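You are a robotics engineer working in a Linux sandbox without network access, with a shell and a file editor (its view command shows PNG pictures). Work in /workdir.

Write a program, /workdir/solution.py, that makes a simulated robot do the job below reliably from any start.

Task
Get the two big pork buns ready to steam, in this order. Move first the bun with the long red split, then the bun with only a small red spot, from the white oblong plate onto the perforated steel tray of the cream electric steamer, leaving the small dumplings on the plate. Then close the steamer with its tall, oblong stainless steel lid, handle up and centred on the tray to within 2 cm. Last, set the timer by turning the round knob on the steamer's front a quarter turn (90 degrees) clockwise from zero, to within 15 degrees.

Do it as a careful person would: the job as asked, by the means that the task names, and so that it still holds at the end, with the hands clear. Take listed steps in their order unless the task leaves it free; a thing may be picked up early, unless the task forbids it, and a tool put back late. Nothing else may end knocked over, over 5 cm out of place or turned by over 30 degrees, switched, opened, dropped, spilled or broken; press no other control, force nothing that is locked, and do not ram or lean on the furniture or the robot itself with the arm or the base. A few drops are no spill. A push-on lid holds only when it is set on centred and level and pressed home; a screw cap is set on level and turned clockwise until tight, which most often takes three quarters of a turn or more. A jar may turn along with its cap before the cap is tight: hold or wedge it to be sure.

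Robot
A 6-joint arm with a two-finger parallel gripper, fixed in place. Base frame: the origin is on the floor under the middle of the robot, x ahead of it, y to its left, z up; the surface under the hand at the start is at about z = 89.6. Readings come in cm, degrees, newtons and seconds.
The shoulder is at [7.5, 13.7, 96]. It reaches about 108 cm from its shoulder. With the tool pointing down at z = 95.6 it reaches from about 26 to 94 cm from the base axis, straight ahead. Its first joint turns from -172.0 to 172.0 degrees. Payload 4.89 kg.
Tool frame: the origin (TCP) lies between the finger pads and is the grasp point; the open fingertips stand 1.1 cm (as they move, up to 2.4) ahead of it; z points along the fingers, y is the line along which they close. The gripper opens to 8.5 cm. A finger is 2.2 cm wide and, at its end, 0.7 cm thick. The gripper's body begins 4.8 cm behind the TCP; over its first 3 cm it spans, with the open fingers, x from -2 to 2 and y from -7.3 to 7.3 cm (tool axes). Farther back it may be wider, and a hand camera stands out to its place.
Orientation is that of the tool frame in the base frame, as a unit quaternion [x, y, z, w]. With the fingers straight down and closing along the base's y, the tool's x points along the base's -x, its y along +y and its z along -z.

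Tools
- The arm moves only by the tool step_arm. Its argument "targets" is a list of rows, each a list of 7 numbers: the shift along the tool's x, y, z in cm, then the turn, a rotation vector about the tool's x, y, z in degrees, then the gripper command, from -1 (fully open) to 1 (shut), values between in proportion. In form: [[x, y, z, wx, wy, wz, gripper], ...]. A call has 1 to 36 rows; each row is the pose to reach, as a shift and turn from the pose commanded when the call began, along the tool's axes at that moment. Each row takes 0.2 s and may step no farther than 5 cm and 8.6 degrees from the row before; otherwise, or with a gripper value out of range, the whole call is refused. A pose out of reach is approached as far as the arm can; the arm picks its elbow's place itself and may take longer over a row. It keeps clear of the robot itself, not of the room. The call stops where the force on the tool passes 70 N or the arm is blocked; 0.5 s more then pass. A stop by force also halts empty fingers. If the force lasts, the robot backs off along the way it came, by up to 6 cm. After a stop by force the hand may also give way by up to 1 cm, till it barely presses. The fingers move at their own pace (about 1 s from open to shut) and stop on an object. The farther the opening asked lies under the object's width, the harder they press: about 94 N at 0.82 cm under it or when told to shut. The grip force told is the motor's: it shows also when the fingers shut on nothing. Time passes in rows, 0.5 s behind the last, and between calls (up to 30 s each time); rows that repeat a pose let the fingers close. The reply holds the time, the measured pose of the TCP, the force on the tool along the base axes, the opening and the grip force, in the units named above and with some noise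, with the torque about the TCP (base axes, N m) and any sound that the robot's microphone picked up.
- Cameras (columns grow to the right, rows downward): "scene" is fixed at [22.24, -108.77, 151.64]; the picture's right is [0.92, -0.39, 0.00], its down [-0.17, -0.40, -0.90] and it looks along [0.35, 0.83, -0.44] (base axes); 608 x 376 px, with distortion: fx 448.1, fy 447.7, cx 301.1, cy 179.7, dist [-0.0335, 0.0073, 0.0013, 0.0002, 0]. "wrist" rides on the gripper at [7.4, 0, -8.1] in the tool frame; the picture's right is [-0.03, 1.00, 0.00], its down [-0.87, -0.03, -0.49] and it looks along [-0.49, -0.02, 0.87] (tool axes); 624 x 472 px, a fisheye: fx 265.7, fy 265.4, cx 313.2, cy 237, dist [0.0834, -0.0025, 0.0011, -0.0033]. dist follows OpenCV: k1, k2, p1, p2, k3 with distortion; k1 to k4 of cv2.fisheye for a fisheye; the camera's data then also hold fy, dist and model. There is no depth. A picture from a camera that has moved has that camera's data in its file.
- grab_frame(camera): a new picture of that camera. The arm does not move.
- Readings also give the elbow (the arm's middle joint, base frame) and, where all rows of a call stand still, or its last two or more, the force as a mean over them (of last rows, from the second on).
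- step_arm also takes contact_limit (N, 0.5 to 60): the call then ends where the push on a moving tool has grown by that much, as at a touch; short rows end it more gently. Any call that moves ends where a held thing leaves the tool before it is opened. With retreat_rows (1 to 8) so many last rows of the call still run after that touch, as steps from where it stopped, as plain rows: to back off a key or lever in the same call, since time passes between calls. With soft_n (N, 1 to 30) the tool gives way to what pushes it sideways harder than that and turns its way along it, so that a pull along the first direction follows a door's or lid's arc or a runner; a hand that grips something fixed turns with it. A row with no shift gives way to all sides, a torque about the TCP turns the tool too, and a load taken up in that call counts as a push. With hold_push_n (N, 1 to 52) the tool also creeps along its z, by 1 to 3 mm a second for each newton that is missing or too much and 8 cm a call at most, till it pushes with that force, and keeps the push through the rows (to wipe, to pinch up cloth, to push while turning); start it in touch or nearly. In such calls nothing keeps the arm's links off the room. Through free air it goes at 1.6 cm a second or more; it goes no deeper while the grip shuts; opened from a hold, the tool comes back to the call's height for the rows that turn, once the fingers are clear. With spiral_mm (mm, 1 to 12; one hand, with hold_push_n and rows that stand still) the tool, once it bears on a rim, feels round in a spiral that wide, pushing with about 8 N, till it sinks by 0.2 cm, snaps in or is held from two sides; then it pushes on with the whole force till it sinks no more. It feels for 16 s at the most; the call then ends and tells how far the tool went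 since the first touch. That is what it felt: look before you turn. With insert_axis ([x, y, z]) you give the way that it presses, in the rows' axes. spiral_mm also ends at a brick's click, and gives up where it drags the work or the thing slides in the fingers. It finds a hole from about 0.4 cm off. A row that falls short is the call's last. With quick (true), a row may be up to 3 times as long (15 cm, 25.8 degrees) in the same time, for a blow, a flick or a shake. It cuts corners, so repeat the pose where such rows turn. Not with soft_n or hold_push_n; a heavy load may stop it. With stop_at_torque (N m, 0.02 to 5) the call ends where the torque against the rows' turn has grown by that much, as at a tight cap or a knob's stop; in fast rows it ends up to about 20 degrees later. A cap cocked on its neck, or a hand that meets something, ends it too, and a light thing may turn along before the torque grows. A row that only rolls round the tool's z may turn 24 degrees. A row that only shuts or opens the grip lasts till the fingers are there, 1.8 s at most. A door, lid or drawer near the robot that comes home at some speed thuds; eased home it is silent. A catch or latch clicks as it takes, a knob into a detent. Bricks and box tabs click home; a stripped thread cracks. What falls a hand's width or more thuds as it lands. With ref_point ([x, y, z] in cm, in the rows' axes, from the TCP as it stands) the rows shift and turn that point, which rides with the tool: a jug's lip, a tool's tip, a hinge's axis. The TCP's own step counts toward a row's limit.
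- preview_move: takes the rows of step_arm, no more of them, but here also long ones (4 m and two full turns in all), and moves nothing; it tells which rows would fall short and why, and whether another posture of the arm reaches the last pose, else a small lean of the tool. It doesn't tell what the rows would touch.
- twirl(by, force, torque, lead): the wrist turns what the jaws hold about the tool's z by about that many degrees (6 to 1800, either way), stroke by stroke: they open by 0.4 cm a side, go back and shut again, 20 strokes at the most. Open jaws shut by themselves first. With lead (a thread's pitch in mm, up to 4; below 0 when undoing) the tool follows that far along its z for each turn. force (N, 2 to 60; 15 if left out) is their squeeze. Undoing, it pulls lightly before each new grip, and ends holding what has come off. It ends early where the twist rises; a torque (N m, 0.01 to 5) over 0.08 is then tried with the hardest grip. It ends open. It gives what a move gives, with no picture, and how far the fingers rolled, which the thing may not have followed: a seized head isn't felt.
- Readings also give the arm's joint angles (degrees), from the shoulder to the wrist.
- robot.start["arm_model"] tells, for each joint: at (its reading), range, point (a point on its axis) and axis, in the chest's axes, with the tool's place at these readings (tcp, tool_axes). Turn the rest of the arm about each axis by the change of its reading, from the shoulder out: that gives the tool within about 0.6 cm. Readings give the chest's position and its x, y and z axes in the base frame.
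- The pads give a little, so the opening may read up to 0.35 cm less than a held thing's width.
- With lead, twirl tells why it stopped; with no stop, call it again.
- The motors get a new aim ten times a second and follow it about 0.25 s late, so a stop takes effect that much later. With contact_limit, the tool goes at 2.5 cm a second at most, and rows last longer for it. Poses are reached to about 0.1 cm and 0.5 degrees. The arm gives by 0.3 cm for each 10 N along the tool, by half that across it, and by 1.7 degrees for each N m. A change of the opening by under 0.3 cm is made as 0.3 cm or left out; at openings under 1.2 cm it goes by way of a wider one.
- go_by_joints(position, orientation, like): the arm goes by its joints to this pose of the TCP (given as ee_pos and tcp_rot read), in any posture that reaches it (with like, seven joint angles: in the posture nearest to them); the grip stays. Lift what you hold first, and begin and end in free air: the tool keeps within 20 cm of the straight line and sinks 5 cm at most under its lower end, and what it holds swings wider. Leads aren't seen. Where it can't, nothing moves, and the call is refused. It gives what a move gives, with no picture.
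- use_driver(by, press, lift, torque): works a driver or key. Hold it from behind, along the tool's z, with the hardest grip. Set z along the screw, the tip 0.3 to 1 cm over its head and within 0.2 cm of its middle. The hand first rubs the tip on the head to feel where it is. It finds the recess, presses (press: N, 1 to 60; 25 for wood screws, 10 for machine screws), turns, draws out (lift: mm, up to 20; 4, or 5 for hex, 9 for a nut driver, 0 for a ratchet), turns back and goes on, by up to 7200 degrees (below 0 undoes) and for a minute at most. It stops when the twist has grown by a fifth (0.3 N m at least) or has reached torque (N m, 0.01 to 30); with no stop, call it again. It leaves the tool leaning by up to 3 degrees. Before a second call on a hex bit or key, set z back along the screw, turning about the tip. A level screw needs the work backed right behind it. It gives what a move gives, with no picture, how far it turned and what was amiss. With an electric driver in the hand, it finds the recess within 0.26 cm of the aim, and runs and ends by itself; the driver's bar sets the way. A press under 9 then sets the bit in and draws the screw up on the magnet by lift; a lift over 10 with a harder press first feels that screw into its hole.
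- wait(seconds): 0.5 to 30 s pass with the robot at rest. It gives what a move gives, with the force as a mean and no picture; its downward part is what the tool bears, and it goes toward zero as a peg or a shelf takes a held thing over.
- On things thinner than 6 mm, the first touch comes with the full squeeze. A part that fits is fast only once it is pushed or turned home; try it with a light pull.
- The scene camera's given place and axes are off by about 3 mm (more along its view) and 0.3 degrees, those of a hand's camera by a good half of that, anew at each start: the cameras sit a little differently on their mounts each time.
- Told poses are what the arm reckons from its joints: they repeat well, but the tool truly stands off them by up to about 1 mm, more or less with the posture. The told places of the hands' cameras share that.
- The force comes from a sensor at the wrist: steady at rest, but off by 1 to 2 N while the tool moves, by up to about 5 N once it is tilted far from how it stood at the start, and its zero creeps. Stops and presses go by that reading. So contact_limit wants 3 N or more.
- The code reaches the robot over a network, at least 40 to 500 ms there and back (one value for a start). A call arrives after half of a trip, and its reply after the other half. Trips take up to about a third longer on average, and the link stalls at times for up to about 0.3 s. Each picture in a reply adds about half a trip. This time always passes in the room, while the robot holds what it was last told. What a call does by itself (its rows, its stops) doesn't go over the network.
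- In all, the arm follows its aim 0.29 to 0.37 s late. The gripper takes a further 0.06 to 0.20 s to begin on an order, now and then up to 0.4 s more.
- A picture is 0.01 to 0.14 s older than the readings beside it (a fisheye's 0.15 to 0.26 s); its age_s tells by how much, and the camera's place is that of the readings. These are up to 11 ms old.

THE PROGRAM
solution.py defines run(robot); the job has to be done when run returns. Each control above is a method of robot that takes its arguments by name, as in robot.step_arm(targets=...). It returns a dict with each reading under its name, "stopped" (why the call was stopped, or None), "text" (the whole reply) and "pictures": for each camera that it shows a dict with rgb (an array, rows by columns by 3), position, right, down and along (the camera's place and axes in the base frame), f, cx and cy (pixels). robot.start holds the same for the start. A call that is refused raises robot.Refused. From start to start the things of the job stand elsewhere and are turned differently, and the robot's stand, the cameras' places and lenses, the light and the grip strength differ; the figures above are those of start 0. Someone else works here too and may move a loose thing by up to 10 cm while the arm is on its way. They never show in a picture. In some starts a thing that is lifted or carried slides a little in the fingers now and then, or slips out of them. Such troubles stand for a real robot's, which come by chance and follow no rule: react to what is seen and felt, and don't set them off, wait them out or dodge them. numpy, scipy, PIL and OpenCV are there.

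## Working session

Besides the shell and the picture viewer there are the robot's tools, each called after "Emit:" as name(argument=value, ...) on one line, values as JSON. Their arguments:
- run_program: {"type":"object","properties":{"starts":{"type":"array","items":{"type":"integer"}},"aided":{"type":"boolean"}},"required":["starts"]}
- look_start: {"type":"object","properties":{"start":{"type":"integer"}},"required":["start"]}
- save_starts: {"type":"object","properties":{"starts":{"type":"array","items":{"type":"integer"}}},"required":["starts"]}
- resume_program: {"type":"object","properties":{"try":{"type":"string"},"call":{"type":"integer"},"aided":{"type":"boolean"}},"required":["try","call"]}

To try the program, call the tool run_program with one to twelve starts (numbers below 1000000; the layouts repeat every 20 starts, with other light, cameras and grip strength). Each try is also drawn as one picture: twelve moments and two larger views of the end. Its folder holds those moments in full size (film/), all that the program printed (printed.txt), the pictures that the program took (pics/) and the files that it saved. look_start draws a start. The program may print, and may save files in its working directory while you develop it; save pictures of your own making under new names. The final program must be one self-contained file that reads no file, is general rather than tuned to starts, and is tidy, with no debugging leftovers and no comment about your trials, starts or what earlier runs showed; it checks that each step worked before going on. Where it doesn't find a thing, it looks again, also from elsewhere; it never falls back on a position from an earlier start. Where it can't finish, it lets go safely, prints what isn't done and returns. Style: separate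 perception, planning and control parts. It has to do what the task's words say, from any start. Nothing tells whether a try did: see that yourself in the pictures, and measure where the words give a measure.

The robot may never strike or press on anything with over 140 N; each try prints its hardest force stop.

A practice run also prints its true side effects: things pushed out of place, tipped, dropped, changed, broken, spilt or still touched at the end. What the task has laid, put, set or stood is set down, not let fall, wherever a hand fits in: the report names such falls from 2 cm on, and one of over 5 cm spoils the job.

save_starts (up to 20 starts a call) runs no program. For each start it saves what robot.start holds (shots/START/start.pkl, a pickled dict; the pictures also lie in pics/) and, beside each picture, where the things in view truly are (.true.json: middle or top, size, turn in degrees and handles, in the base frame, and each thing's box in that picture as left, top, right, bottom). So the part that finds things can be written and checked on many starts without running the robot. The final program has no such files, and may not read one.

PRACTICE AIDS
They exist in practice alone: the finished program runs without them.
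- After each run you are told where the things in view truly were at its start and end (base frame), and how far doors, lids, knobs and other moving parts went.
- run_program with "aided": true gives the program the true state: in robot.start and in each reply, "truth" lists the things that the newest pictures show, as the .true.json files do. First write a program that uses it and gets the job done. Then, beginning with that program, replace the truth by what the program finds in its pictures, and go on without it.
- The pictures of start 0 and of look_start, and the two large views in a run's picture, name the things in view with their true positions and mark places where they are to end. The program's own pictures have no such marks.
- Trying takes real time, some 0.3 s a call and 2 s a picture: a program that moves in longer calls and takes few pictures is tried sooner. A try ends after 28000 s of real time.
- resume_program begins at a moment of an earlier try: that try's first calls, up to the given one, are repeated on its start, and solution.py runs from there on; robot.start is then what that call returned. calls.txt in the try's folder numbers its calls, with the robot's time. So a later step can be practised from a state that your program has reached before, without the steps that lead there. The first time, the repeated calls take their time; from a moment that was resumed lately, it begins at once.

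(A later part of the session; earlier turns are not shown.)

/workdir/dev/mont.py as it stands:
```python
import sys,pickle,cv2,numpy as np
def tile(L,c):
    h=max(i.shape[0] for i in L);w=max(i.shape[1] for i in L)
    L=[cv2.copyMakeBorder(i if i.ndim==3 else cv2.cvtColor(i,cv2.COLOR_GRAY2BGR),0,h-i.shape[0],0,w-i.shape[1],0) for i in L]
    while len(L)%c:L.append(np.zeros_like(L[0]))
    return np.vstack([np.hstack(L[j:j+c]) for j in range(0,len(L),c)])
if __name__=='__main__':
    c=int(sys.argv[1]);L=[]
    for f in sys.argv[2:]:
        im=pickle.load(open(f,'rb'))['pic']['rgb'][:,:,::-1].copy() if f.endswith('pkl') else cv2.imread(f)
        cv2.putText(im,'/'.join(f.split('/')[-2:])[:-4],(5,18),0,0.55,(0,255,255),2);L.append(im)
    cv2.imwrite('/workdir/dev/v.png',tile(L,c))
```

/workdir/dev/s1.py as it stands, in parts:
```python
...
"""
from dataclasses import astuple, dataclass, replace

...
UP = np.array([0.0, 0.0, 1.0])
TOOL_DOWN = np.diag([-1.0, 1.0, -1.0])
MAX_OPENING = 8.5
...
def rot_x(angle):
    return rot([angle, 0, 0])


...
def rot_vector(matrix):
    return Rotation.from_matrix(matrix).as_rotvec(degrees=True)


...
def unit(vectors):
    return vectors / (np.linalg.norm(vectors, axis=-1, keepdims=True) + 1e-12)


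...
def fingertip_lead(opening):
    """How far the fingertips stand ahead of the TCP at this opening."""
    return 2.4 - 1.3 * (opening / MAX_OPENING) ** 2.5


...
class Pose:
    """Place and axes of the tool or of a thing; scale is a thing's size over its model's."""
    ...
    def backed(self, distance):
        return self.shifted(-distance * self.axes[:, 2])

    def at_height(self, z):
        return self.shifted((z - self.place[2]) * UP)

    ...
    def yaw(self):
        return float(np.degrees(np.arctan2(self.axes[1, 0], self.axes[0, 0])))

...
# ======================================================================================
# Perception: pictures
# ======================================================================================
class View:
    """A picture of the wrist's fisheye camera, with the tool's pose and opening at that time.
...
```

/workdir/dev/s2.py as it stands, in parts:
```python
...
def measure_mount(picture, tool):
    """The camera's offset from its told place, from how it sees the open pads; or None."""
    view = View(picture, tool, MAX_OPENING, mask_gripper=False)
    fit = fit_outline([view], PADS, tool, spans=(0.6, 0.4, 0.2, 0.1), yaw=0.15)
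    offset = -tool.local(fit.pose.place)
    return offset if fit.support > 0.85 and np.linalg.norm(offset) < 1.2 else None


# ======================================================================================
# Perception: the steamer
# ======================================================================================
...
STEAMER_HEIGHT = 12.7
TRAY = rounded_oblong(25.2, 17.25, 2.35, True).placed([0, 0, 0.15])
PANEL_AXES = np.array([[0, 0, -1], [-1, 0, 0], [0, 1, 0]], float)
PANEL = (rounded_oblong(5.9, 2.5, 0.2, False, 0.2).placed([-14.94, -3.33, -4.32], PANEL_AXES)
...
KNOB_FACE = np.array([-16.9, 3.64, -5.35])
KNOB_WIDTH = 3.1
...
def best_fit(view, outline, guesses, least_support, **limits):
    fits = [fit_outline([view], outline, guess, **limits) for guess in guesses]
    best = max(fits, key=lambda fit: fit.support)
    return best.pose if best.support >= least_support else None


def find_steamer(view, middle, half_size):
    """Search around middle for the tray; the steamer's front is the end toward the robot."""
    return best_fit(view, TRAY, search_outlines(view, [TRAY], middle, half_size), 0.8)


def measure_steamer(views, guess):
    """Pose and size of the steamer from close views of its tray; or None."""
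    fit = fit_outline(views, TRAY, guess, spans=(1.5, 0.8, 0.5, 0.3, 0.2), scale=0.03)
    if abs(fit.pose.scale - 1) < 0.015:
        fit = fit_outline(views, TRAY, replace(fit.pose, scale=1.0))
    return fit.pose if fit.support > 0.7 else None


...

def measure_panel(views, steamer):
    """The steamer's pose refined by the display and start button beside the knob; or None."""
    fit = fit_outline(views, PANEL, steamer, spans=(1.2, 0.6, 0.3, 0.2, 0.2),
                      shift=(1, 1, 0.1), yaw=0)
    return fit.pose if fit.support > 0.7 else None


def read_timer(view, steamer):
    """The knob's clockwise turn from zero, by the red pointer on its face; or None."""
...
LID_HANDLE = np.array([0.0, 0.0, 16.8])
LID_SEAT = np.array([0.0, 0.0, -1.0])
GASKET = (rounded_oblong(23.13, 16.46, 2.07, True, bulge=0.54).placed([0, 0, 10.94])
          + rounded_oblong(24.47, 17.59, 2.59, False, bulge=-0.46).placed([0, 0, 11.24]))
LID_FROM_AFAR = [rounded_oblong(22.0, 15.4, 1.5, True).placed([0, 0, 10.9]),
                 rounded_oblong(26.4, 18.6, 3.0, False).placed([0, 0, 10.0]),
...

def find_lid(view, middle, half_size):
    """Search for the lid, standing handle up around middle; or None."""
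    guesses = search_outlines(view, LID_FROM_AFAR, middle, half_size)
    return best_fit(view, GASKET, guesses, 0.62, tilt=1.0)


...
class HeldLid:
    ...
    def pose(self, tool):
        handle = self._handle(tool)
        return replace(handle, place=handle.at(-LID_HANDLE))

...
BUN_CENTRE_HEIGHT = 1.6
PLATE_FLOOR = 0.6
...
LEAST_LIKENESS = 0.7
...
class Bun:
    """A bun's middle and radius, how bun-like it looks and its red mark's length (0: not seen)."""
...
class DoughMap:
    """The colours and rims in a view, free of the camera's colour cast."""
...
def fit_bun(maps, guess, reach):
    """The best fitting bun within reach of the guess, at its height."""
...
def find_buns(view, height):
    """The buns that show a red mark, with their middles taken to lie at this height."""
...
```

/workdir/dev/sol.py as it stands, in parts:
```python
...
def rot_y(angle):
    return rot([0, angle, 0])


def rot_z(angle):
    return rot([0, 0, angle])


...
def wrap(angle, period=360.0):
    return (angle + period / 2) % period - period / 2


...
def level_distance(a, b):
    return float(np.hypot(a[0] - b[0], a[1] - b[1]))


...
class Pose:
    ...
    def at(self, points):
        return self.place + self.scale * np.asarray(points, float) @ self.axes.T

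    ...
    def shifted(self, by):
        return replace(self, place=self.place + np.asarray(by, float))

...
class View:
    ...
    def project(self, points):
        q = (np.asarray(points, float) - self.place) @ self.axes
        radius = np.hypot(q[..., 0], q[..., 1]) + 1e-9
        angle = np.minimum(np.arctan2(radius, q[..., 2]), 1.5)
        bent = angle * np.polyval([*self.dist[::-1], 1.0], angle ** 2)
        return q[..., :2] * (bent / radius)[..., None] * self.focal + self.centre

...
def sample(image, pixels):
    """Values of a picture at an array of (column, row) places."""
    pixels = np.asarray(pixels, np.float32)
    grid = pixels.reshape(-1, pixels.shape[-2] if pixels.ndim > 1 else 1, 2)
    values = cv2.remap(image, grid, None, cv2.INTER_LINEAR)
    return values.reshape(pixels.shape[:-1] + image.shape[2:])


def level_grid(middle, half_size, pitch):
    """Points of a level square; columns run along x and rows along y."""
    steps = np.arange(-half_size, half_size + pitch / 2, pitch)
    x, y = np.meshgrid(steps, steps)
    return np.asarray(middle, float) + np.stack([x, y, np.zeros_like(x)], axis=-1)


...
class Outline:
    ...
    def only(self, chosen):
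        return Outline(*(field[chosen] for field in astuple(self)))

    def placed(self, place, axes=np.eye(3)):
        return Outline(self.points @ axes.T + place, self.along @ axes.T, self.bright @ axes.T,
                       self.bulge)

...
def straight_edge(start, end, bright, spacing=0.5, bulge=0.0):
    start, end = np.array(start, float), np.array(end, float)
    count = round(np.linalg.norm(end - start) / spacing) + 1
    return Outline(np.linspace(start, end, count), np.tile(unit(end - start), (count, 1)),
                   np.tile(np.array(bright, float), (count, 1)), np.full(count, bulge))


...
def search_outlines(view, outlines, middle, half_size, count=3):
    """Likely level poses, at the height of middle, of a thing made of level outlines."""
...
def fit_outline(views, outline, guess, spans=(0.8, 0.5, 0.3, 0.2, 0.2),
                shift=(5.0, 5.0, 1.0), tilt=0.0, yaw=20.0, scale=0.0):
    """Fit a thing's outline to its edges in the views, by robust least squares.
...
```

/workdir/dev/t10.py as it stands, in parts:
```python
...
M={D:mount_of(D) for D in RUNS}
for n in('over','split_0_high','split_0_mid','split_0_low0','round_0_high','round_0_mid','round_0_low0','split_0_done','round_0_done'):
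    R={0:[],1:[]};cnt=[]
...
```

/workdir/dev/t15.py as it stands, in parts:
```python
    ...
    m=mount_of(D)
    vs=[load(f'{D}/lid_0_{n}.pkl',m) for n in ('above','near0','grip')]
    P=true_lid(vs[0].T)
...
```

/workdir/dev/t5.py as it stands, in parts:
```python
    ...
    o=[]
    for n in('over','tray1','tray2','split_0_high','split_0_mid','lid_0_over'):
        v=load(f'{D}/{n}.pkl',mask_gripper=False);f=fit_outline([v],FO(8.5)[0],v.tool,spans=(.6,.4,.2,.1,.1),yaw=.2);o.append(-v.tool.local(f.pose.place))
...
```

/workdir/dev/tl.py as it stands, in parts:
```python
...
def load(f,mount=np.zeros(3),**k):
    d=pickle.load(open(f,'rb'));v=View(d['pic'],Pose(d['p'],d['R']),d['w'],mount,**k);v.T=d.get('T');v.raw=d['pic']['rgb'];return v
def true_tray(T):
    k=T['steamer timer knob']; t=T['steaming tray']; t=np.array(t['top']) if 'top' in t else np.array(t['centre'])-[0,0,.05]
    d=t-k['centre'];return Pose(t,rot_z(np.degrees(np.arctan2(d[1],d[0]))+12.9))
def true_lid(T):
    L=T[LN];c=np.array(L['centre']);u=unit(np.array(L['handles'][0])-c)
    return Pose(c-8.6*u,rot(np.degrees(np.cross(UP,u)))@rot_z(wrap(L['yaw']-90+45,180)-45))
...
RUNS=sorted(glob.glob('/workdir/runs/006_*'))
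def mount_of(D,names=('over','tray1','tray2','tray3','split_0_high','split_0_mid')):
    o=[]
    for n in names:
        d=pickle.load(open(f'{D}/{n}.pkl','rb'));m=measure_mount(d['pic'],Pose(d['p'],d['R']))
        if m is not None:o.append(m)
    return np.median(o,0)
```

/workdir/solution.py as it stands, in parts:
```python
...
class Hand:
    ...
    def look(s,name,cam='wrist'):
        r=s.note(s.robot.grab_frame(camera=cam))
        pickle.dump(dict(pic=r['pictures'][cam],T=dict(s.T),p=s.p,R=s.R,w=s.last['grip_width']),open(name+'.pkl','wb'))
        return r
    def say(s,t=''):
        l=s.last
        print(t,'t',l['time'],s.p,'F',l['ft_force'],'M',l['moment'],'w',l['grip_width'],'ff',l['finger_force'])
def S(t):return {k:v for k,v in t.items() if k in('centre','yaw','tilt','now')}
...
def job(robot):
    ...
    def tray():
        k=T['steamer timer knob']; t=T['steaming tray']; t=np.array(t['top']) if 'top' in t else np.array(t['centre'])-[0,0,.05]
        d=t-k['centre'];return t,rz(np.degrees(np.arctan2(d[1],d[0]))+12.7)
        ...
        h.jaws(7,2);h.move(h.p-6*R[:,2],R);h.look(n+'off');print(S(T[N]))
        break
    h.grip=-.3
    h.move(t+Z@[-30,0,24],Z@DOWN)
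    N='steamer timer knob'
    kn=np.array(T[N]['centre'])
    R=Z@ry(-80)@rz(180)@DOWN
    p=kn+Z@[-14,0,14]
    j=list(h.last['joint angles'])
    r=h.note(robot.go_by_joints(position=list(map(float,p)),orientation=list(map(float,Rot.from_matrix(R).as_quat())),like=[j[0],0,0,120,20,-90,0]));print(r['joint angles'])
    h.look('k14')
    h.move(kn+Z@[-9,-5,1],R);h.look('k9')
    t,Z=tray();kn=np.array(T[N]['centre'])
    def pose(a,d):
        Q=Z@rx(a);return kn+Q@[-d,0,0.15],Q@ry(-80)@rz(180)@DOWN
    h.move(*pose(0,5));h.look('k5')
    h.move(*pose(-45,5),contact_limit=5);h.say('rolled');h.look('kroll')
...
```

```bash
cd /workdir/dev; python3 - <<'E'
s=open('s2.py').read()
a=s.index('def find_lid(');b=s.index('# ======================================================================================\n# Perception: the buns')
s=s[:a]+'''def facing_away(lid):
    """Of the lid's two equal poses, the one whose x points away from the robot or to its right."""
    bearing = np.degrees(np.arctan2(lid.place[1], lid.place[0]))
    return lid if abs(wrap(lid.yaw - bearing + 30)) < 90 else replace(lid, axes=lid.axes @ rot_z(180))


def find_lid(view, middle, half_size):
    """Search for the lid, standing handle up around middle; or None."""
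    guesses = search_outlines(view, LID_FROM_AFAR, middle, half_size)
    return best_fit(view, GASKET, [facing_away(guess) for guess in guesses], 0.75, tilt=2.0)


def measure_lid(view, guess):
    """Pose of the lid from a close view; None if it is not near the guess."""
    return best_fit(view, GASKET, [guess], 0.65, spans=(0.8, 0.5, 0.4, 0.3, 0.2, 0.2), tilt=3.0)


def measure_held_lid(view, guess):
    """Pose of the lid that hangs in the fingers above the steamer; or None.

    It may have slid and swung. The near edge of its foot shows through the glass.
    """
    handle = replace(guess, place=guess.at(LID_HANDLE))
    guesses = [replace(handle.shifted(slide * view.tool.axes[:, 2]), axes=handle.axes @ rot_y(swing))
               for swing in (0, -4, 4, -9, 9) for slide in (0, 1, 2)]
    outline = (GASKET + NEAR_FOOT).placed(-LID_HANDLE)
    handle = best_fit(view, outline, guesses, 0.65, shift=(0.3, 1, 1), tilt=5.0, yaw=2.0)
    return handle and replace(handle, place=handle.at(-LID_HANDLE))


'''+s[b:]
s=s.replace('''LID_FROM_AFAR = [''','''NEAR_FOOT = straight_edge([-13.8, -5, 0], [-13.8, 6, 0], [1, 0, 0], 0.2)
LID_FROM_AFAR = [''')
s=s.replace('''LID_SEAT =''','''HANDLE_WIDTH = 2.25
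LID_SEAT =''')
s+='''

def dough_between_pads(view):
    """The share of the gap between the pads that shows dough."""
    gap = level_grid([0.6, 0, 0], 1.2, 0.1)
    return float(sample(DoughMap(view).dough, view.project(view.tool.at(gap))).mean())


'''
open('s2.py','w').write(s)
E
cat > t16.py <<'E'
from tl import *
for D in RUNS:
    m=mount_of(D)
    print(D[-7:],[round(dough_between_pads(load(f'{D}/{b}_0_{n}.pkl',m)),2) for b in('split','round') for n in ('up','top','front','hover')],
      [round(dough_between_pads(load(f'{D}/{n}.pkl',m)),2) for n in ('split_0_high','split_0_mid','round_0_mid','split_0_low0','round_0_low0','tray1','split_0_done','lid_0_over')])
    v=load(f'{D}/tray1.pkl',m);T=true_tray(v.T)
    t=time.time();s=measure_steamer([v],replace(T.shifted([.5,-.5,.6]),axes=T.axes@rot_z(2)));print('  tray',s.place-T.place,s.yaw-T.yaw,s.scale)
    for n in ('split_0_done','round_0_done','split_0_front','round_0_front','split_0_top','split_0_hover','round_0_hover','lid_0_front'):
        v=load(f'{D}/{n}.pkl',m)
        ol=TRAY.only(TRAY.points[:,0]>2) if n[0]=='l' else TRAY
        f=fit_outline([v],ol,s,shift=(5,5,0));print('  ',n[0],n[8:],'%.2f %.2f'%(f.support,level_distance(f.pose.place,s.place)),end='')
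    print()
    for n in ('above','near0','grip','seat','off'):
        v=load(f'{D}/lid_0_{n}.pkl',m);P=true_lid(v.T)
        f=fit_outline([v],GASKET,P.shifted([.3,.3,.3]),spans=(0.8, 0.5, 0.4, 0.3, 0.2, 0.2), tilt=3.0);print('  ',n,'%.2f'%f.support,f.pose.at(LID_HANDLE)-P.at(LID_HANDLE),f.pose.place-P.place,'%.1f'%f.pose.tilt)
E
python3 t16.py
```

```text
start10 [0.71, 0.78, 0.77, 0.88, 0.4, 0.66, 0.8, 0.77] [0.7, 0.39, 0.07, 0.86, 0.22, 0.09, 0.08, 0.45]
  tray [-0.06 -0.07  0.09] -0.3191323505071306 1.0
   s done 1.00 0.02   r done 1.00 0.01   s front 1.00 0.11   r front 1.00 0.13   s top 0.97 0.54   s hover 0.54 0.12   r hover 0.73 0.07   l ont 0.89 0.21
   above 0.95 [ 0.22 -0.16 -0.05] [ 0.07 -0.   -0.05] 0.7
   near0 0.82 [ 0.08 -0.07 -0.05] [ 0.08  0.   -0.05] 0.2
   grip 0.87 [-0.05  0.06 -0.06] [ 0.05 -0.02 -0.06] 0.5
   seat 0.81 [-0.68  0.06 -0.1 ] [-0.04 -0.15 -0.09] 2.2
   off 0.89 [-0.08 -0.   -0.07] [ 0.08  0.08 -0.07] 0.6
start11 [0.31, 0.68, 0.39, 0.77, 0.66, 0.82, 0.5, 0.62] [0.57, 0.42, 0.02, 0.7, 0.22, 0.2, 0.17, 0.39]
  tray [-0.18  0.03 -0.04] -0.2138737728653899 1.0
   s done 1.00 0.02   r done 1.00 0.01   s front 1.00 0.07   r front 1.00 0.06   s top 0.88 0.27   s hover 0.70 0.11   r hover 0.96 0.04   l ont 0.94 0.20
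   above 0.92 [ 0.   -0.02 -0.01] [-0.03  0.11 -0.01] 0.4
   near0 0.91 [-0.    0.13 -0.09] [-0.08  0.1  -0.09] 0.3
   grip 0.90 [-0.05 -0.07 -0.01] [-0.    0.06 -0.01] 0.5
   seat 0.87 [-0.8   0.04 -0.15] [-0.09  0.09 -0.14] 2.4
   off 0.92 [-0.16 -0.05 -0.06] [-0.15  0.   -0.06] 0.7
start17 [0.29, 0.47, 0.53, 0.73, 0.43, 0.58, 0.67, 0.68] [0.7, 0.33, 0.01, 0.62, 0.18, 0.25, 0.28, 0.45]
  tray [-0.1  -0.06  0.03] -0.2799606422378256 1.0
   s done 1.00 0.02   r done 1.00 0.01   s front 1.00 0.05   r front 1.00 0.07   s top 0.86 0.33   s hover 0.85 0.16   r hover 0.96 0.02   l ont 0.94 0.30
   above 0.97 [-0.04 -0.1   0.09] [-0.11  0.09  0.09] 0.7
   near0 0.89 [-0.05 -0.03  0.08] [-0.16  0.02  0.08] 0.4
   grip 0.90 [-0.06 -0.1   0.05] [-0.08  0.05  0.05] 0.5
   seat 0.81 [-0.32 -0.06  0.07] [-0.08 -0.06  0.07] 0.8
   off 0.92 [-0.2  -0.06  0.09] [-0.01 -0.05  0.09] 0.6
start19 [0.27, 0.58, 0.5, 0.71, 0.43, 0.57, 0.61, 0.68] [0.63, 0.3, 0.01, 0.66, 0.13, 0.17, 0.19, 0.62]
  tray [-0.1   0.01 -0.05] -0.10108956363629451 1.0
   s done 1.00 0.02   r done 1.00 0.01   s front 1.00 0.08   r front 1.00 0.09   s top 0.91 0.42   s hover 0.74 0.13   r hover 1.00 0.09   l ont 0.94 0.16
   above 0.96 [ 0.03 -0.16 -0.01] [-0.   -0.01 -0.01] 0.5
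   near0 0.88 [ 0.05 -0.07  0.01] [-0.04  0.02  0.01] 0.4
   grip 0.89 [ 0.02  0.01 -0.03] [-0.01 -0.03 -0.03] 0.2
   seat 0.81 [-0.72  0.1  -0.17] [ 0.02  0.01 -0.15] 2.5
   off 0.89 [-0.03  0.08 -0.02] [ 0.16  0.11 -0.01] 0.7
_start2 [0.14, 0.59, 0.15, 0.72, 0.65, 0.82, 0.22, 0.44] [0.41, 0.34, 0.0, 0.56, 0.27, 0.49, 0.43, 0.32]
  tray [-0.01 -0.02 -0.04] 0.16643999699286383 1.0
   s done 1.00 0.02   r done 1.00 0.03   s front 1.00 0.08   r front 1.00 0.08   s top 0.91 0.33   s hover 1.00 0.10   r hover 1.00 0.07   l ont 0.94 0.04
   above 0.99 [ 0.19  0.06 -0.03] [-0.06 -0.12 -0.02] 1.0
   near0 0.90 [-0.04 -0.   -0.08] [-0.11 -0.07 -0.08] 0.3
   grip 0.90 [-0.07 -0.19 -0.07] [-0.03 -0.03 -0.07] 0.5
   seat 0.85 [-0.58  0.04 -0.11] [ 0.13 -0.1  -0.14] 1.1
   off 0.93 [-0.07 -0.04 -0.07] [ 0.17 -0.09 -0.07] 0.2
_start5 [0.45, 0.57, 0.5, 0.64, 0.5, 0.51, 0.54, 0.49] [0.55, 0.37, 0.01, 0.82, 0.22, 0.15, 0.14, 0.58]
  tray [0.02 0.05 0.16] -0.16393150407814527 1.0
   s done 1.00 0.03   r done 1.00 0.03   s front 0.90 0.14   r front 0.99 0.15   s top 0.95 0.56   s hover 0.48 1.36   r hover 0.71 0.09   l ont 0.96 0.33
   above 0.81 [ 0.16 -0.28  0.11] [0.19 0.15 0.11] 1.5
   near0 0.82 [ 0.1  -0.03  0.07] [0.12 0.02 0.07] 0.2
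   grip 0.83 [ 0.1  -0.06  0.05] [0.11 0.01 0.05] 0.3
   seat 0.80 [-0.76  0.08 -0.08] [ 0.02  0.08 -0.06] 2.7
   off 0.86 [-0.04  0.13  0.08] [0.18 0.02 0.08] 0.8
```

```bash
cd /workdir/dev; python3 - <<'E'
s=open('s2.py').read()
s=s[:s.index('def dough_between_pads')]
a=s.index('def measure_steamer(');b=s.index('def measure_panel')
s=s[:a]+'''def measure_steamer(view, guess):
    """Pose of the steamer from a close view of its tray; None if it is not near the guess."""
    return best_fit(view, TRAY, [guess], 0.75, spans=(1.5, 0.8, 0.5, 0.3, 0.2))


def track_steamer(view, steamer, outline=TRAY):
    """The steamer's pose if it still stands there, else where it has been moved; or None."""
    fit = fit_outline([view], outline, steamer, shift=(5, 5, 0))
    if fit.support > 0.65 and level_distance(fit.pose.place, steamer.place) < 0.7:
        return steamer
    guesses = search_outlines(view, [outline], steamer.place, 14)
    return best_fit(view, outline, guesses, 0.8, shift=(5, 5, 0))


'''+s[b:]
s=s.replace('PANEL_AXES =','TRAY_REAR = TRAY.only(TRAY.points[:, 0] > 0)\nPANEL_AXES =',1)
open('s2.py','w').write(s)
E
cat > s3.py <<'E'
# ======================================================================================
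# Planning
# ======================================================================================

ROUGH_COUNTER_HEIGHT = 89.6
TRAVEL_HEIGHT = 24.0
BUN_GRIP_RISE = 1.2
HANDLE_GRIP_DEPTH = 0.4
ARM_REACH = 80.0


@dataclass(frozen=True)
class BunKind:
    """How to know a bun, the openings to pass and to hold it, and its place along the tray."""
    name: str
    marks: tuple
    loose: float
    snug: float
    slot: float

    def fits(self, bun):
        return self.marks[0] < bun.mark <= self.marks[1]


SPLIT_BUN = BunKind("the bun with the long split", (1.6, 7.0), 7.2, 4.4, 2.5)
SPOT_BUN = BunKind("the bun with the small spot", (0.0, 1.6), 6.7, 3.9, -5.0)


@dataclass(frozen=True)
class Block:
    """An obstacle: a box between two corners in some frame, with a rounded skin."""
    frame: Pose
    low: tuple
    high: tuple
    skin: float = 2.0

    def intrusion(self, points):
        """How deep the deepest of the points lies under the skin."""
        local = self.frame.local(points)
        beyond = np.maximum(self.low - local, local - self.high)
        distance = np.linalg.norm(np.maximum(beyond, 0), axis=1) + np.minimum(beyond.max(axis=1), 0)
        return max(0.0, self.skin - distance.min())


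def steamer_blocks(steamer):
    return [Block(steamer, (-15.5, -11, -STEAMER_HEIGHT), (15.5, 11, -2))]


def lid_blocks(lid):
    return [Block(lid, (-14, -10, 0), (14, 10, 11.5)), Block(lid, (-1.2, -5, 0), (1.2, 5, 17.2))]


def appliance_block(steamer, rear_bun):
    """The room behind the plate, which is taken up by other appliances."""
    return Block(Pose(rear_bun.centre, steamer.axes), (6.3, -40, -3), (40, 9, 18))


def bun_block(bun):
    return Block(Pose(bun.centre, np.eye(3)), (0, 0, -2), (0, 0, 0), bun.radius + 1.0)


def hand_points(opening):
    """Points on the outside of the fingers, the gripper's body and the camera, in tool axes."""
    half, tip = opening / 2, fingertip_lead(opening)
    sections = [(-1.1, 1.1, half + 0.7, tip), (-1.1, 1.1, half + 1.6, tip - 4), (-2, 2, 7.3, -5),
                (-2, 2, 7.3, -8), (-5.7, 10, 2, -8.3), (-5.7, 10, 2, -12), (-4.5, 4.5, 4, -18)]
    return np.array([(x, side * y, z) for x0, x1, y, z in sections
                     for x in (x0, x1) for side in (-1, 1)])


def arm_stretch(tool):
    """How far the wrist lies from the shoulder, in the arm's plane, at this pose of the tool."""
    wrist = tool.backed(24.2).place - [6.0, 0.0, 96.0]
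    offset = 13.4
    heading = np.arctan2(wrist[1], wrist[0]) - np.arcsin(min(1, offset / np.hypot(*wrist[:2])))
    normal = np.array([-np.sin(heading), np.cos(heading), 0])
    return np.linalg.norm(wrist - 10 * unit(np.cross(tool.axes[:, 2], normal)) - offset * normal)


def downward(yaw=0.0, lean=0.0):
    """Tool axes with the fingers pointing down and, by lean, toward the heading yaw."""
    return rot_z(yaw) @ rot_y(-lean) @ TOOL_DOWN


def vantage(target, height, yaw=0.0, lean=0.0):
    """A tool pose this high over the target that shows it clear of the fingers."""
    ahead = height * np.tan(np.radians(17 - lean))
    return Pose(target + rot_z(yaw) @ [ahead - 3, 0, height], downward(yaw, lean))


def bun_grasps(bun, yaw, blocks):
    """Tool poses that take the bun by its sides, the freest first."""
    def cost(turn, lean):
        tool = grasp(turn, lean)
        points = np.concatenate([tool.backed(d).at(hand_points(7.2)) for d in (0, 4, 8)])
        return (sum(block.intrusion(points) ** 2 for block in blocks)
                + max(0, arm_stretch(tool) - ARM_REACH) ** 2 + (turn / 25) ** 2 + (lean / 18) ** 2)

    def grasp(turn, lean):
        return Pose(bun.centre + BUN_GRIP_RISE * UP, downward(yaw + turn, lean))

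    choices = [(turn, lean) for turn in range(-90, 91, 15) for lean in range(-12, 25, 6)]
    return [grasp(*choice) for choice in sorted(choices, key=lambda choice: cost(*choice))]


def bun_set_down(steamer, slot):
    """The tool pose at which a held bun rests on the tray."""
    return Pose(steamer.at([slot, 0, BUN_CENTRE_HEIGHT + BUN_GRIP_RISE - 0.1]),
                downward(steamer.yaw, 12))


def lies_on_tray(bun, steamer):
    """Whether the bun lies on the tray where the lid will clear it."""
    x, y, z = steamer.local(bun.centre)
    return abs(x) < 9.5 and abs(y) < 5.5 and z > 0


def handle_grasp(lid, lean):
    axes = downward(lid.yaw, lean) @ rot_z(-90)
    return Pose(lid.at(LID_HANDLE), axes).backed(-HANDLE_GRIP_DEPTH)


def lid_over(steamer, height, ahead=0.0):
    """The lid's pose, level and this high over its seat."""
    return Pose(steamer.at(LID_SEAT + [ahead, 0, height]), steamer.axes)


def handle_lean(lid, steamer):
    """The least lean of the tool at which the arm reaches the lid and its seat."""
    lids = (lid, lid.shifted(19 * UP), lid_over(steamer, 7))
    return next((lean for lean in (20, 25, 30)
                 if max(arm_stretch(handle_grasp(pose, lean)) for pose in lids) < ARM_REACH), 35)


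def carried(pose, frame, new_frame):
    """Where a pose goes that is fixed to a frame, when the frame goes to new_frame."""
    return Pose(new_frame.at(frame.local(pose.place)), new_frame.axes @ frame.axes.T @ pose.axes)


def is_seated(lid, steamer):
    x, y, z = steamer.local(lid.place) - LID_SEAT
    return np.hypot(x, y) < 0.9 and z < 0.45 and lid.tilt < 2.5


def knob_pose(steamer, distance, roll=0.0, aside=0.0, above=0.0):
    """The tool facing the knob, this far before its face and rolled clockwise, camera on top."""
    axes = steamer.axes @ rot_x(roll)
    return Pose(steamer.at(KNOB_FACE) + axes @ [-distance, aside, above + 0.15],
                axes @ downward(0, 80) @ rot_z(180))


E
cat > s4.py <<'E'
# ======================================================================================
# Control
# ======================================================================================

ATTEMPTS = 6
TIMER_GOAL = 90.0


class Failure(Exception):
    """A step of the job cannot be done."""


class Hand:
    """Moves the tool, works the gripper and takes pictures."""

    def __init__(self, robot):
        self.robot, self.reading = robot, robot.start
        self.grip = -1.0
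        self.mounts = []

    @property
    def tool(self):
        return Pose(np.array(self.reading["ee_pos"], float),
                    Rotation.from_quat(self.reading["tcp_rot"]).as_matrix())

    @property
    def opening(self):
        return self.reading["grip_width"]

    def try_move(self, goal, step=4.0, turn=8.0, **limits):
        """Go straight to the goal, easing in and out; tells whether the tool got there."""
        shift, spin = self.tool.local(goal.place), rot_vector(self.tool.axes.T @ goal.axes)
        count = np.ceil(max(np.linalg.norm(shift) / step, np.linalg.norm(spin) / turn))
        count = int(np.clip(count, 1, 34))
        shares = np.cumsum([0.5] + [1.0] * (count - 1) + [0.5, 0.0]) / count
        rows = [[*row, self.grip] for row in np.outer(shares, [*shift, *spin]).tolist()]
        self.reading = self.robot.step_arm(targets=rows, **limits)
        return not self.reading["stopped"] and np.linalg.norm(self.tool.place - goal.place) < 1.5

    def move(self, goal, **options):
        if not self.try_move(goal, **options):
            raise Failure(f"the arm fell short ({self.reading['stopped'] or 'out of reach'})")

    def rise(self, height, **options):
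        if self.tool.place[2] < height - 0.3:
            self.move(self.tool.at_height(height), **options)

    def travel(self, goal, safe_height):
        """Go to the goal, keeping above safe_height while moving across."""
        self.rise(safe_height)
        self.move(goal.at_height(max(safe_height, goal.place[2])))
        if goal.place[2] < safe_height:
            self.move(goal, step=2.5)

    def flip_wrist(self, goal):
        """Go to the goal in the posture that points the tool ahead with the camera on top."""
        self.reading = self.robot.go_by_joints(
            position=goal.place.tolist(),
            orientation=Rotation.from_matrix(goal.axes).as_quat().tolist(),
            like=[self.reading["joint angles"][0], 0, 0, 120, 20, -90, 0])

    def set_opening(self, width):
        self.grip = float(1 - 2 * width / MAX_OPENING)
        self.reading = self.robot.step_arm(targets=[[0, 0, 0, 0, 0, 0, self.grip]] * 2)

    def feels_something(self):
        """Whether the fingers press on anything; the reading is noisy, so it is repeated."""
        for _ in range(4):
            if self.reading["finger_force"] > 0.55:
                return True
            self.reading = self.robot.wait(seconds=0.5)
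        return False

    def look(self):
        self.reading = self.robot.wait(seconds=0.5)
        picture = self.robot.grab_frame(camera="wrist")["pictures"]["wrist"]
        if self.grip == -1 and self.opening > MAX_OPENING - 0.1 and len(self.mounts) < 7:
            mount = measure_mount(picture, self.tool)
            self.mounts += [] if mount is None else [mount]
        mount = np.median(self.mounts, axis=0) if self.mounts else np.zeros(3)
        return View(picture, self.tool, self.opening, mount)


class Kitchen:
    """Where the things were last seen, and the looking about that finds them."""

    def __init__(self, hand):
        self.hand = hand
        self.steamer = self.lid = self.appliances = None
        self.buns = {}

    @property
    def counter(self):
        return self.steamer.place[2] - STEAMER_HEIGHT if self.steamer else ROUGH_COUNTER_HEIGHT

    @property
    def safe_height(self):
        lid_top = self.lid.at(LID_HANDLE)[2] if self.lid else 0
        return max(self.counter + TRAVEL_HEIGHT, lid_top + 5)

    def blocks_around(self, kind):
        blocks = steamer_blocks(self.steamer) + (lid_blocks(self.lid) if self.lid else [])
        blocks += [self.appliances] if self.appliances else []
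        return blocks + [bun_block(bun) for other, bun in self.buns.items() if other != kind]

    def look_from(self, tool):
        self.hand.travel(tool, self.safe_height)
        if self.hand.grip > -1:
            self.hand.set_opening(MAX_OPENING)
        return self.hand.look()

    def look_at_tray(self, aside=0.0):
        view = self.look_from(vantage(self.steamer.at([-1, aside, 0]), 18, self.steamer.yaw, 17))
        self.steamer = track_steamer(view, self.steamer) or self.steamer
        return view

    def locate_steamer(self):
        for bearing, lean in ((-3, 30), (-25, 30), (18, 30), (-12, 10), (-45, 30)):
            heading = rot_z(bearing)
            view = self.look_from(Pose(heading @ [66, 0, self.counter + 38], downward(bearing, lean)))
            guess = find_steamer(view, heading @ [80, 0, self.counter + STEAMER_HEIGHT], 24)
            if guess:
                view = self.look_from(vantage(guess.at([-1, 0, 0]), 18, guess.yaw, 17))
                self.steamer = measure_steamer(view, guess)
                if self.steamer:
                    return
        raise Failure("the steamer was not found")

    def locate_lid(self):
        """Search the counter for the lid; tells whether it was found."""
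        for x, y in ((46, -46), (46, -20), (42, -62), (48, 5), (58, -40)):
            middle = np.array([x, y, self.counter])
            lid = find_lid(self.look_from(vantage(middle, 40)), middle, 30)
            if lid:
                self.lid = lid
                return True
        return False

    def note_buns(self, view):
        """Record the buns that the view shows; returns their kinds."""
        on_tray = find_buns(view, self.steamer.place[2] + BUN_CENTRE_HEIGHT)
        on_tray = [bun for bun in on_tray if lies_on_tray(bun, self.steamer)]
        below = find_buns(view, self.counter + PLATE_FLOOR + BUN_CENTRE_HEIGHT)
        seen = []
        for kind in (SPLIT_BUN, SPOT_BUN):
            bun = next((bun for bun in on_tray + below if kind.fits(bun)), None)
            if bun:
                self.buns[kind] = bun
                seen.append(kind)
        return seen

    def sees_bun_closely(self, kind):
        for aside in (4, -5):
            centre = self.buns[kind].centre
            if lies_on_tray(self.buns[kind], self.steamer):
                view = self.look_at_tray(min(aside, 0))
            else:
                view = self.look_from(vantage(centre + [-5, aside, 0], 22, self.steamer.yaw))
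            if kind in self.note_buns(view) and level_distance(self.buns[kind].centre, centre) < 12:
                return True
        return False

    def locate_bun(self, kind):
        if kind in self.buns and self.sees_bun_closely(kind):
            return self.buns[kind]
        for x, y in ((68, -28), (66, -44), (62, -10), (52, -28), (56, 8)):
            view = self.look_from(vantage(np.array([x, y, self.counter]), 32, lean=8))
            if kind in self.note_buns(view) and self.sees_bun_closely(kind):
                return self.buns[kind]
        raise Failure(f"{kind.name} was not found")

    def survey(self):
        self.locate_steamer()
        self.locate_lid()
        self.locate_bun(SPLIT_BUN)
        if SPOT_BUN not in self.buns:
            self.locate_bun(SPOT_BUN)
        rear_bun = max(self.buns.values(), key=lambda bun: self.steamer.local(bun.centre)[0])
        self.appliances = appliance_block(self.steamer, rear_bun)


def pick_bun(kitchen, kind):
    """Take the bun and lift it a little; tells whether it is in the fingers."""
    hand = kitchen.hand

    def best_grasp():
        return bun_grasps(kitchen.buns[kind], kitchen.steamer.yaw, kitchen.blocks_around(kind))[0]

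    def still_there():
        bun = fit_bun([DoughMap(hand.look())], kitchen.buns[kind].centre, 1.2)
        if bun.likeness > LEAST_LIKENESS:
            kitchen.buns[kind] = bun
        return bun.likeness > LEAST_LIKENESS

    hand.travel(best_grasp().backed(12), kitchen.safe_height)
    if not (hand.try_move(best_grasp().backed(5.5), contact_limit=6) and still_there()):
        return False
    grasp = replace(hand.tool, place=kitchen.buns[kind].centre + BUN_GRIP_RISE * UP)
    hand.set_opening(kind.loose)
    if (hand.try_move(grasp.backed(3), contact_limit=6)
            and hand.try_move(grasp, step=0.35, contact_limit=3.5) and still_there()):
        hand.set_opening(kind.snug)
    hand.move(hand.tool.backed(4), step=1.0)
    return hand.feels_something()


def place_bun(kitchen, kind):
    """Carry the held bun to the tray and set it down; ends early if it slips out."""
    hand, steamer = kitchen.hand, kitchen.steamer
    goal = bun_set_down(steamer, kind.slot)
    height = steamer.place[2] + 8.5
    raised = hand.tool.backed(max(0, height - hand.tool.place[2])).at_height(height)
    before_tray = bun_set_down(steamer, -11).at_height(height)
    for waypoint in (raised, before_tray, goal.shifted(2.5 * UP)):
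        hand.move(waypoint, step=2.0)
        if not hand.feels_something():
            return
    hand.try_move(goal, step=0.3, contact_limit=3.5)
    hand.set_opening(kind.loose + 0.3)
    kitchen.buns[kind] = replace(kitchen.buns[kind], centre=goal.place - BUN_GRIP_RISE * UP)
    hand.move(hand.tool.backed(6), step=2.0)


def load_bun(kitchen, kind):
    attempts = 0
    while not lies_on_tray(kitchen.locate_bun(kind), kitchen.steamer):
        if attempts == ATTEMPTS:
            raise Failure(f"{kind.name} could not be carried over")
        attempts += 1
        if pick_bun(kitchen, kind):
            place_bun(kitchen, kind)


def holds_handle(hand):
    return abs(hand.opening - HANDLE_WIDTH) < 0.7


def lid_from_above(kitchen):
    """Measure the lid where it was last seen, or else find it anew."""
    for _ in range(3):
        if kitchen.lid:
            grasp = handle_grasp(kitchen.lid, handle_lean(kitchen.lid, kitchen.steamer))
            view = kitchen.look_from(grasp.backed(8))
            lid = measure_lid(view, kitchen.lid) or find_lid(view, kitchen.lid.place, 12)
            if lid:
                kitchen.lid = lid
                return lid
        if not kitchen.locate_lid():
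            break
    raise Failure("the lid was not found standing handle up")


def pick_lid(kitchen):
    """Take the lid by its handle; tells whether the fingers hold it."""
    hand = kitchen.hand
    lean = handle_lean(kitchen.lid, kitchen.steamer)

    def still_there():
        lid = measure_lid(hand.look(), kitchen.lid)
        stayed = lid and level_distance(lid.place, kitchen.lid.place) < 0.8
        kitchen.lid = lid or kitchen.lid
        return stayed

    if not (hand.try_move(handle_grasp(kitchen.lid, lean).backed(4.5), step=2.0) and still_there()):
        return False
    hand.set_opening(6)
    if hand.try_move(handle_grasp(kitchen.lid, lean), contact_limit=6) and still_there():
        hand.set_opening(0)
        if holds_handle(hand):
            return True
    release_lid(hand)
    return False


def release_lid(hand):
    hand.set_opening(7)
    hand.move(hand.tool.backed(6), step=2.0)


def place_lid(kitchen):
    """Carry the held lid over the steamer and lower it into its seat; ends early if it slips out."""
    hand = kitchen.hand

    def carry(lid, **options):
        start = hand.tool
        arrived = hand.try_move(carried(start, kitchen.lid, lid), **options)
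        kitchen.lid = carried(kitchen.lid, start, hand.tool)
        return arrived and holds_handle(hand)

    def measure():
        kitchen.lid = measure_held_lid(hand.look(), kitchen.lid) or kitchen.lid

    if not carry(kitchen.lid.shifted(2 * UP), step=1.0):
        return
    if not carry(kitchen.lid.at_height(lid_over(kitchen.steamer, 8).place[2]), step=2.0):
        return
    if level_distance(kitchen.lid.place, kitchen.steamer.place) > 15:
        if not carry(lid_over(kitchen.steamer, 8, -32), step=2.5, turn=4.0):
            return
        kitchen.steamer = track_steamer(hand.look(), kitchen.steamer, TRAY_REAR) or kitchen.steamer
    if not carry(lid_over(kitchen.steamer, 8, -2), step=2.0):
        return
    for _ in range(3):
        measure()
        if not carry(lid_over(kitchen.steamer, 4), step=1.0, turn=2.0):
            return
        measure()
        carry(lid_over(kitchen.steamer, 2.5), step=0.5, turn=2.0, contact_limit=8)
        carry(lid_over(kitchen.steamer, -1), step=0.3, contact_limit=8)
        if kitchen.lid.place[2] < lid_over(kitchen.steamer, 0.5).place[2]:
            return
        carry(lid_over(kitchen.steamer, 5), step=1.0)


def lower_and_let_go(kitchen):
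    """Set what the hand holds down on whatever is under it, and open the fingers."""
    hand = kitchen.hand
    if hand.opening > 1 and hand.feels_something():
        hand.try_move(hand.tool.at_height(kitchen.counter + 3), step=0.4, contact_limit=4)
    release_lid(hand)


def close_lid(kitchen):
    attempts = 0
    while not is_seated(lid_from_above(kitchen), kitchen.steamer):
        if attempts == ATTEMPTS:
            raise Failure("the lid could not be seated")
        attempts += 1
        if pick_lid(kitchen):
            place_lid(kitchen)
            lower_and_let_go(kitchen)


def timer_reading(kitchen):
    """Face the knob, refine its place and read it."""
    for distance, aside, above in ((4.5, 0, 0), (8, -3, 1), (6, 2, 0), (11, 0, 3)):
        kitchen.hand.move(knob_pose(kitchen.steamer, distance, 0, aside, above), contact_limit=10)
        view = kitchen.hand.look()
        steamer = measure_panel([view], kitchen.steamer)
        angle = read_timer(view, steamer) if steamer else None
        if angle is not None:
            kitchen.steamer = steamer
            return angle
    raise Failure("the timer's knob could not be read")


def turn_knob(kitchen, angle):
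    hand, steamer = kitchen.hand, kitchen.steamer
    hand.move(knob_pose(steamer, 4, -angle / 2), contact_limit=10)
    if hand.try_move(knob_pose(steamer, 0.9, -angle / 2), step=0.5, contact_limit=6):
        hand.set_opening(KNOB_WIDTH - 0.3)
        hand.try_move(knob_pose(steamer, 0.9, angle / 2), turn=5.0)
        hand.set_opening(KNOB_WIDTH + 1.9)
    hand.move(hand.tool.backed(3.5), step=1.5)


def set_timer(kitchen):
    hand, steamer = kitchen.hand, kitchen.steamer
    hand.travel(Pose(steamer.at([-32, 0, 22]), downward(steamer.yaw)), kitchen.safe_height)
    hand.set_opening(KNOB_WIDTH + 1.9)
    hand.flip_wrist(knob_pose(steamer, 13, above=14))
    attempts = 0
    while abs(missing := TIMER_GOAL - timer_reading(kitchen)) > 7:
        if attempts == ATTEMPTS:
            raise Failure("the knob could not be turned to its mark")
        attempts += 1
        turn_knob(kitchen, float(np.clip(missing, -100, 100)))
    hand.move(knob_pose(kitchen.steamer, 14, above=12), step=2.0)


def run(robot):
    kitchen = Kitchen(Hand(robot))
    steps = [(f"move {SPLIT_BUN.name} onto the tray", lambda: load_bun(kitchen, SPLIT_BUN)),
             (f"move {SPOT_BUN.name} onto the tray", lambda: load_bun(kitchen, SPOT_BUN)),
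             ("close the steamer", lambda: close_lid(kitchen)),
             ("set the timer", lambda: set_timer(kitchen))]
    try:
        kitchen.survey()
        while steps:
            steps[0][1]()
            print("Done:", steps.pop(0)[0])
    except (Failure, robot.Refused) as trouble:
        print(f"Stopped: {trouble}. Not done: {'; '.join(name for name, _ in steps)}.")
        with suppress(Failure, robot.Refused):
            lower_and_let_go(kitchen)
E
sed -i 's/^from dataclasses import/from contextlib import suppress\nfrom dataclasses import/' s1.py
cat > wrap.py <<'E'


# ---- development wrapper (not part of the final program) ----
import pickle as _pk, traceback as _tb, sys as _sys, time as _time
np.set_printoptions(precision=2, suppress=True, linewidth=200)
_run = run
_f = None
def _s(x):
    if isinstance(x, Pose): return 'P(%s y%.1f t%.1f)' % (x.place, x.yaw, x.tilt)
    if isinstance(x, Bun): return 'B(%s r%.2f l%.2f m%.1f)' % (x.centre, x.radius, x.likeness, x.mark)
    if isinstance(x, (list, tuple)): return '[' + ' '.join(_s(i) for i in x) + ']'
    if isinstance(x, Fit): return '%s s%.2f' % (_s(x.pose), x.support)
    return '%.2f' % x if isinstance(x, float) else str(x)
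def _log(*a):
    print(*a, file=_f, flush=True)
_sup = []
_fit = fit_outline
def fit_outline(*a, **k):
    r = _fit(*a, **k); _sup.append(r.support); return r
def _traced(name):
    g = globals()[name]
    def f(*a, **k):
        _sup.clear(); r = g(*a, **k)
        if _sys._getframe(1).f_code.co_name not in ('find_buns',):
            _log('   ', name, _s(r), 's%.2f' % max(_sup) if _sup else '')
        return r
    globals()[name] = f
for _n in list(globals()):
    if _n.startswith(('find_', 'measure_', 'track_', 'read_', 'fit_bun', 'search_bun')): _traced(_n)
class _Proxy:
    def __init__(s, r):
        s.r = r; s.start = r.start; s.Refused = r.Refused; s.last = r.start; s.n = 0; s.calls = 0; s.T = {}
    def __getattr__(s, name):
        def f(**k):
            r = getattr(s.r, name)(**k); s.calls += 1
            st = [x for x in _tb.extract_stack()[:-1] if x.name not in ('try_move', 'move', 'travel', 'rise', 'look', 'look_from', 'carry', 'set_opening')][-1]
            who = '%d %s:%d' % (s.calls, st.name, st.lineno)
            if 'ee_pos' in r:
                s.last = r
                if name != 'wait' or 'feel' in who:
                    _log(who, name[:4], 't', r['time'], np.array(r['ee_pos']), 'F', r['ft_force'], 'w', r['grip_width'], 'ff', r['finger_force'], (r['stopped'] or '')[:60])
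            else:
                t = r.get('truth') or []
                t = t.get('things', []) if isinstance(t, dict) else t
                for x in t:
                    o = s.T.get(x['name']); key = 'centre' if 'centre' in x else 'top'
                    if 'button' not in x['name'] and (not o or key not in o or np.linalg.norm(np.subtract(o[key], x[key])) > .25 or abs(o.get('now', 0) - x.get('now', 0)) > 1):
                        _log('    TRUE', x['name'][:16], {k_: v for k_, v in x.items() if k_ in ('centre', 'top', 'yaw', 'tilt', 'now')})
                    s.T[x['name']] = x
                l = s.last; fn = 'p%02d_%s' % (s.n, st.name); s.n += 1
                _pk.dump(dict(pic=r['pictures'][k['camera']], T=dict(s.T), p=np.array(l['ee_pos']), R=Rotation.from_quat(l['tcp_rot']).as_matrix(), w=l['grip_width']), open(fn + '.pkl', 'wb'))
                _log(who, 'PIC', fn)
            return r
        return f
def run(robot):
    global _f
    _f = open('log.txt', 'w')
    try: _run(_Proxy(robot))
    except Exception:
        _log(_tb.format_exc()); raise
E
cat > build.sh <<'E'
#!/bin/bash
# build.sh [final]
cd /workdir/dev
if [ "$1" = final ]; then cat s1.py s2.py s3.py s4.py > ../solution.py; else cat s1.py s2.py s3.py s4.py wrap.py > ../solution.py; fi
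python3 -c "import sys;sys.path.insert(0,'/workdir');sys.dont_write_bytecode=True;import solution" && wc -l ../solution.py
E
chmod +x build.sh; ./build.sh; python3 --version; python3 - <<'E'
from tl import *
G=rot_y(-20)@rot_z(90)@TOOL_DOWN
print(np.abs(downward(0,20)@rot_z(-90)-G).max(), np.abs(downward(0,80)@rot_z(180)-rot_y(-80)@rot_z(180)@TOOL_DOWN).max())
import json
for i in range(20):
    T={}
    for f in glob.glob(f'/workdir/shots/{i}/pics/*.true.json'):
        for x in json.load(open(f))['things']:T[x['name']]=x
    try: s=true_tray(T);l=facing_away(true_lid(T))
    except KeyError as e: print(i,e);continue
    b=[Bun(np.array(T[n+' pork bun']['centre']),3,1) for n in('split','round')]
    bl=steamer_blocks(s)+lid_blocks(l)+[appliance_block(s,b[1])]
    o=[]
    for k in (0,1):
        g=bun_grasps(b[k],s.yaw,bl+([bun_block(b[1])] if k==0 else []))[0];A=rot_z(-s.yaw)@g.axes@TOOL_DOWN
        o.append((round(Pose(0,A).yaw),round(np.degrees(np.arcsin(A[2,0])))))
    ln=handle_lean(l,s)
    print(i,o,ln,'%.0f'%l.yaw,np.array([arm_stretch(x) for x in (handle_grasp(lid_over(s,8),ln),handle_grasp(lid_over(s,0),ln).backed(8),handle_grasp(l.shifted(20*UP),ln),bun_set_down(s,2.5),bun_set_down(s,2.5).at_height(s.place[2]+11.3),vantage(s.at([-1,0,0]),18,s.yaw,17))]))
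print([arm_stretch(vantage(np.array([x,y,90.]),40)) for x,y in ((46, -46), (46, -20), (42, -62), (48, 5), (58, -40))],[arm_stretch(vantage(np.array([x,y,90.]),32,lean=8)) for x,y in ((68, -28), (66, -44), (62, -10), (52, -28), (56, 8))])
E
```

```text
1183 ../solution.py
Python 3.13.15
0.0 2.449293598294706e-16
0 [(0, 0), (0, 6)] 20 -77 [76.97 74.54 71.95 71.49 75.58 71.67]
1 [(0, 0), (0, 6)] 20 -88 [79.74 77.29 68.07 74.63 78.57 74.51]
2 [(0, 0), (0, 6)] 25 -95 [80.46 77.27 77.54 78.16 81.89 77.53]
3 [(0, 0), (0, 6)] 20 -97 [76.19 73.76 77.27 70.72 74.8  70.9 ]
4 [(0, 0), (0, 6)] 20 -93 [78.93 76.49 67.58 73.6  77.62 73.67]
5 [(0, -6), (0, 6)] 25 -84 [79.15 75.99 64.22 76.65 80.45 76.2 ]
6 [(0, 0), (0, 6)] 20 -95 [76.45 74.05 74.44 70.5  74.77 71.11]
7 [(0, 0), (0, 6)] 20 -90 [77.06 74.62 67.58 71.62 75.69 71.77]
8 [(0, 0), (0, 6)] 20 -85 [77.79 75.39 70.2  72.06 76.24 72.5 ]
9 [(0, 0), (0, 6)] 20 -88 [75.78 73.37 73.89 70.06 74.24 70.46]
10 [(0, 0), (0, 6)] 25 -84 [80.11 76.9  65.65 77.82 81.55 77.16]
11 [(0, 0), (0, 6)] 20 -91 [80.33 77.87 71.29 75.07 79.09 75.06]
12 [(0, 0), (0, 6)] 20 -88 [76.9  74.47 62.85 71.3  75.43 71.59]
13 [(0, -12), (0, 6)] 20 -96 [78.27 75.84 63.72 72.7  76.84 72.97]
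14 [(0, 0), (0, 6)] 25 -96 [79.   75.84 73.31 76.48 80.29 76.05]
15 [(0, 0), (0, 6)] 20 -96 [77.11 74.67 59.81 71.59 75.7  71.8 ]
16 [(0, 0), (0, 6)] 25 -90 [79.96 76.82 76.47 77.22 81.12 77.  ]
17 [(0, 0), (0, 6)] 20 -91 [80.37 77.9  60.84 75.33 79.26 75.12]
18 [(0, 0), (0, 6)] 20 -92 [77.82 75.37 63.76 72.61 76.58 72.56]
19 [(0, 0), (0, 6)] 25 -95 [80.32 77.15 61.85 77.62 81.53 77.34]
[np.float64(80.78735937566704), np.float64(71.43394434119408), np.float64(87.6701538850525), np.float64(70.44967879585545), np.float64(84.96304710661009)] [np.float64(73.96960044841842), np.float64(79.17014903632007), np.float64(65.66155822236871), np.float64(63.93483742299402), np.float64(61.42917065717035)]
```

```bash
cd /workdir/dev; python3 - <<'E'
s=open('s3.py').read()
s=s.replace('''    return Pose(target + rot_z(yaw) @ [ahead - 3, 0, height], downward(yaw, lean))
''','''    tool = Pose(target + rot_z(yaw) @ [ahead - 3, 0, height], downward(yaw, lean))
    while arm_stretch(tool) > ARM_REACH:
        tool = tool.shifted(-unit(tool.place - SHOULDER))
    return tool
''').replace('''place - [6.0, 0.0, 96.0]''','place - SHOULDER').replace('ARM_REACH = 80.0','SHOULDER = np.array([6.0, 0.0, 96.0])\nARM_REACH = 80.0').replace('(40, 9, 18))','(40, 9, 18), 3.0)')
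open('s3.py','w').write(s)
s=open('s4.py').read()
s=s.replace('kitchen.steamer, 8','kitchen.steamer, 7').replace('+ 8.5\n','+ 7.5\n').replace('vantage(middle, 40)','vantage(middle, 38)')
open('s4.py','w').write(s)
E
./build.sh
```

```text
1187 ../solution.py
```

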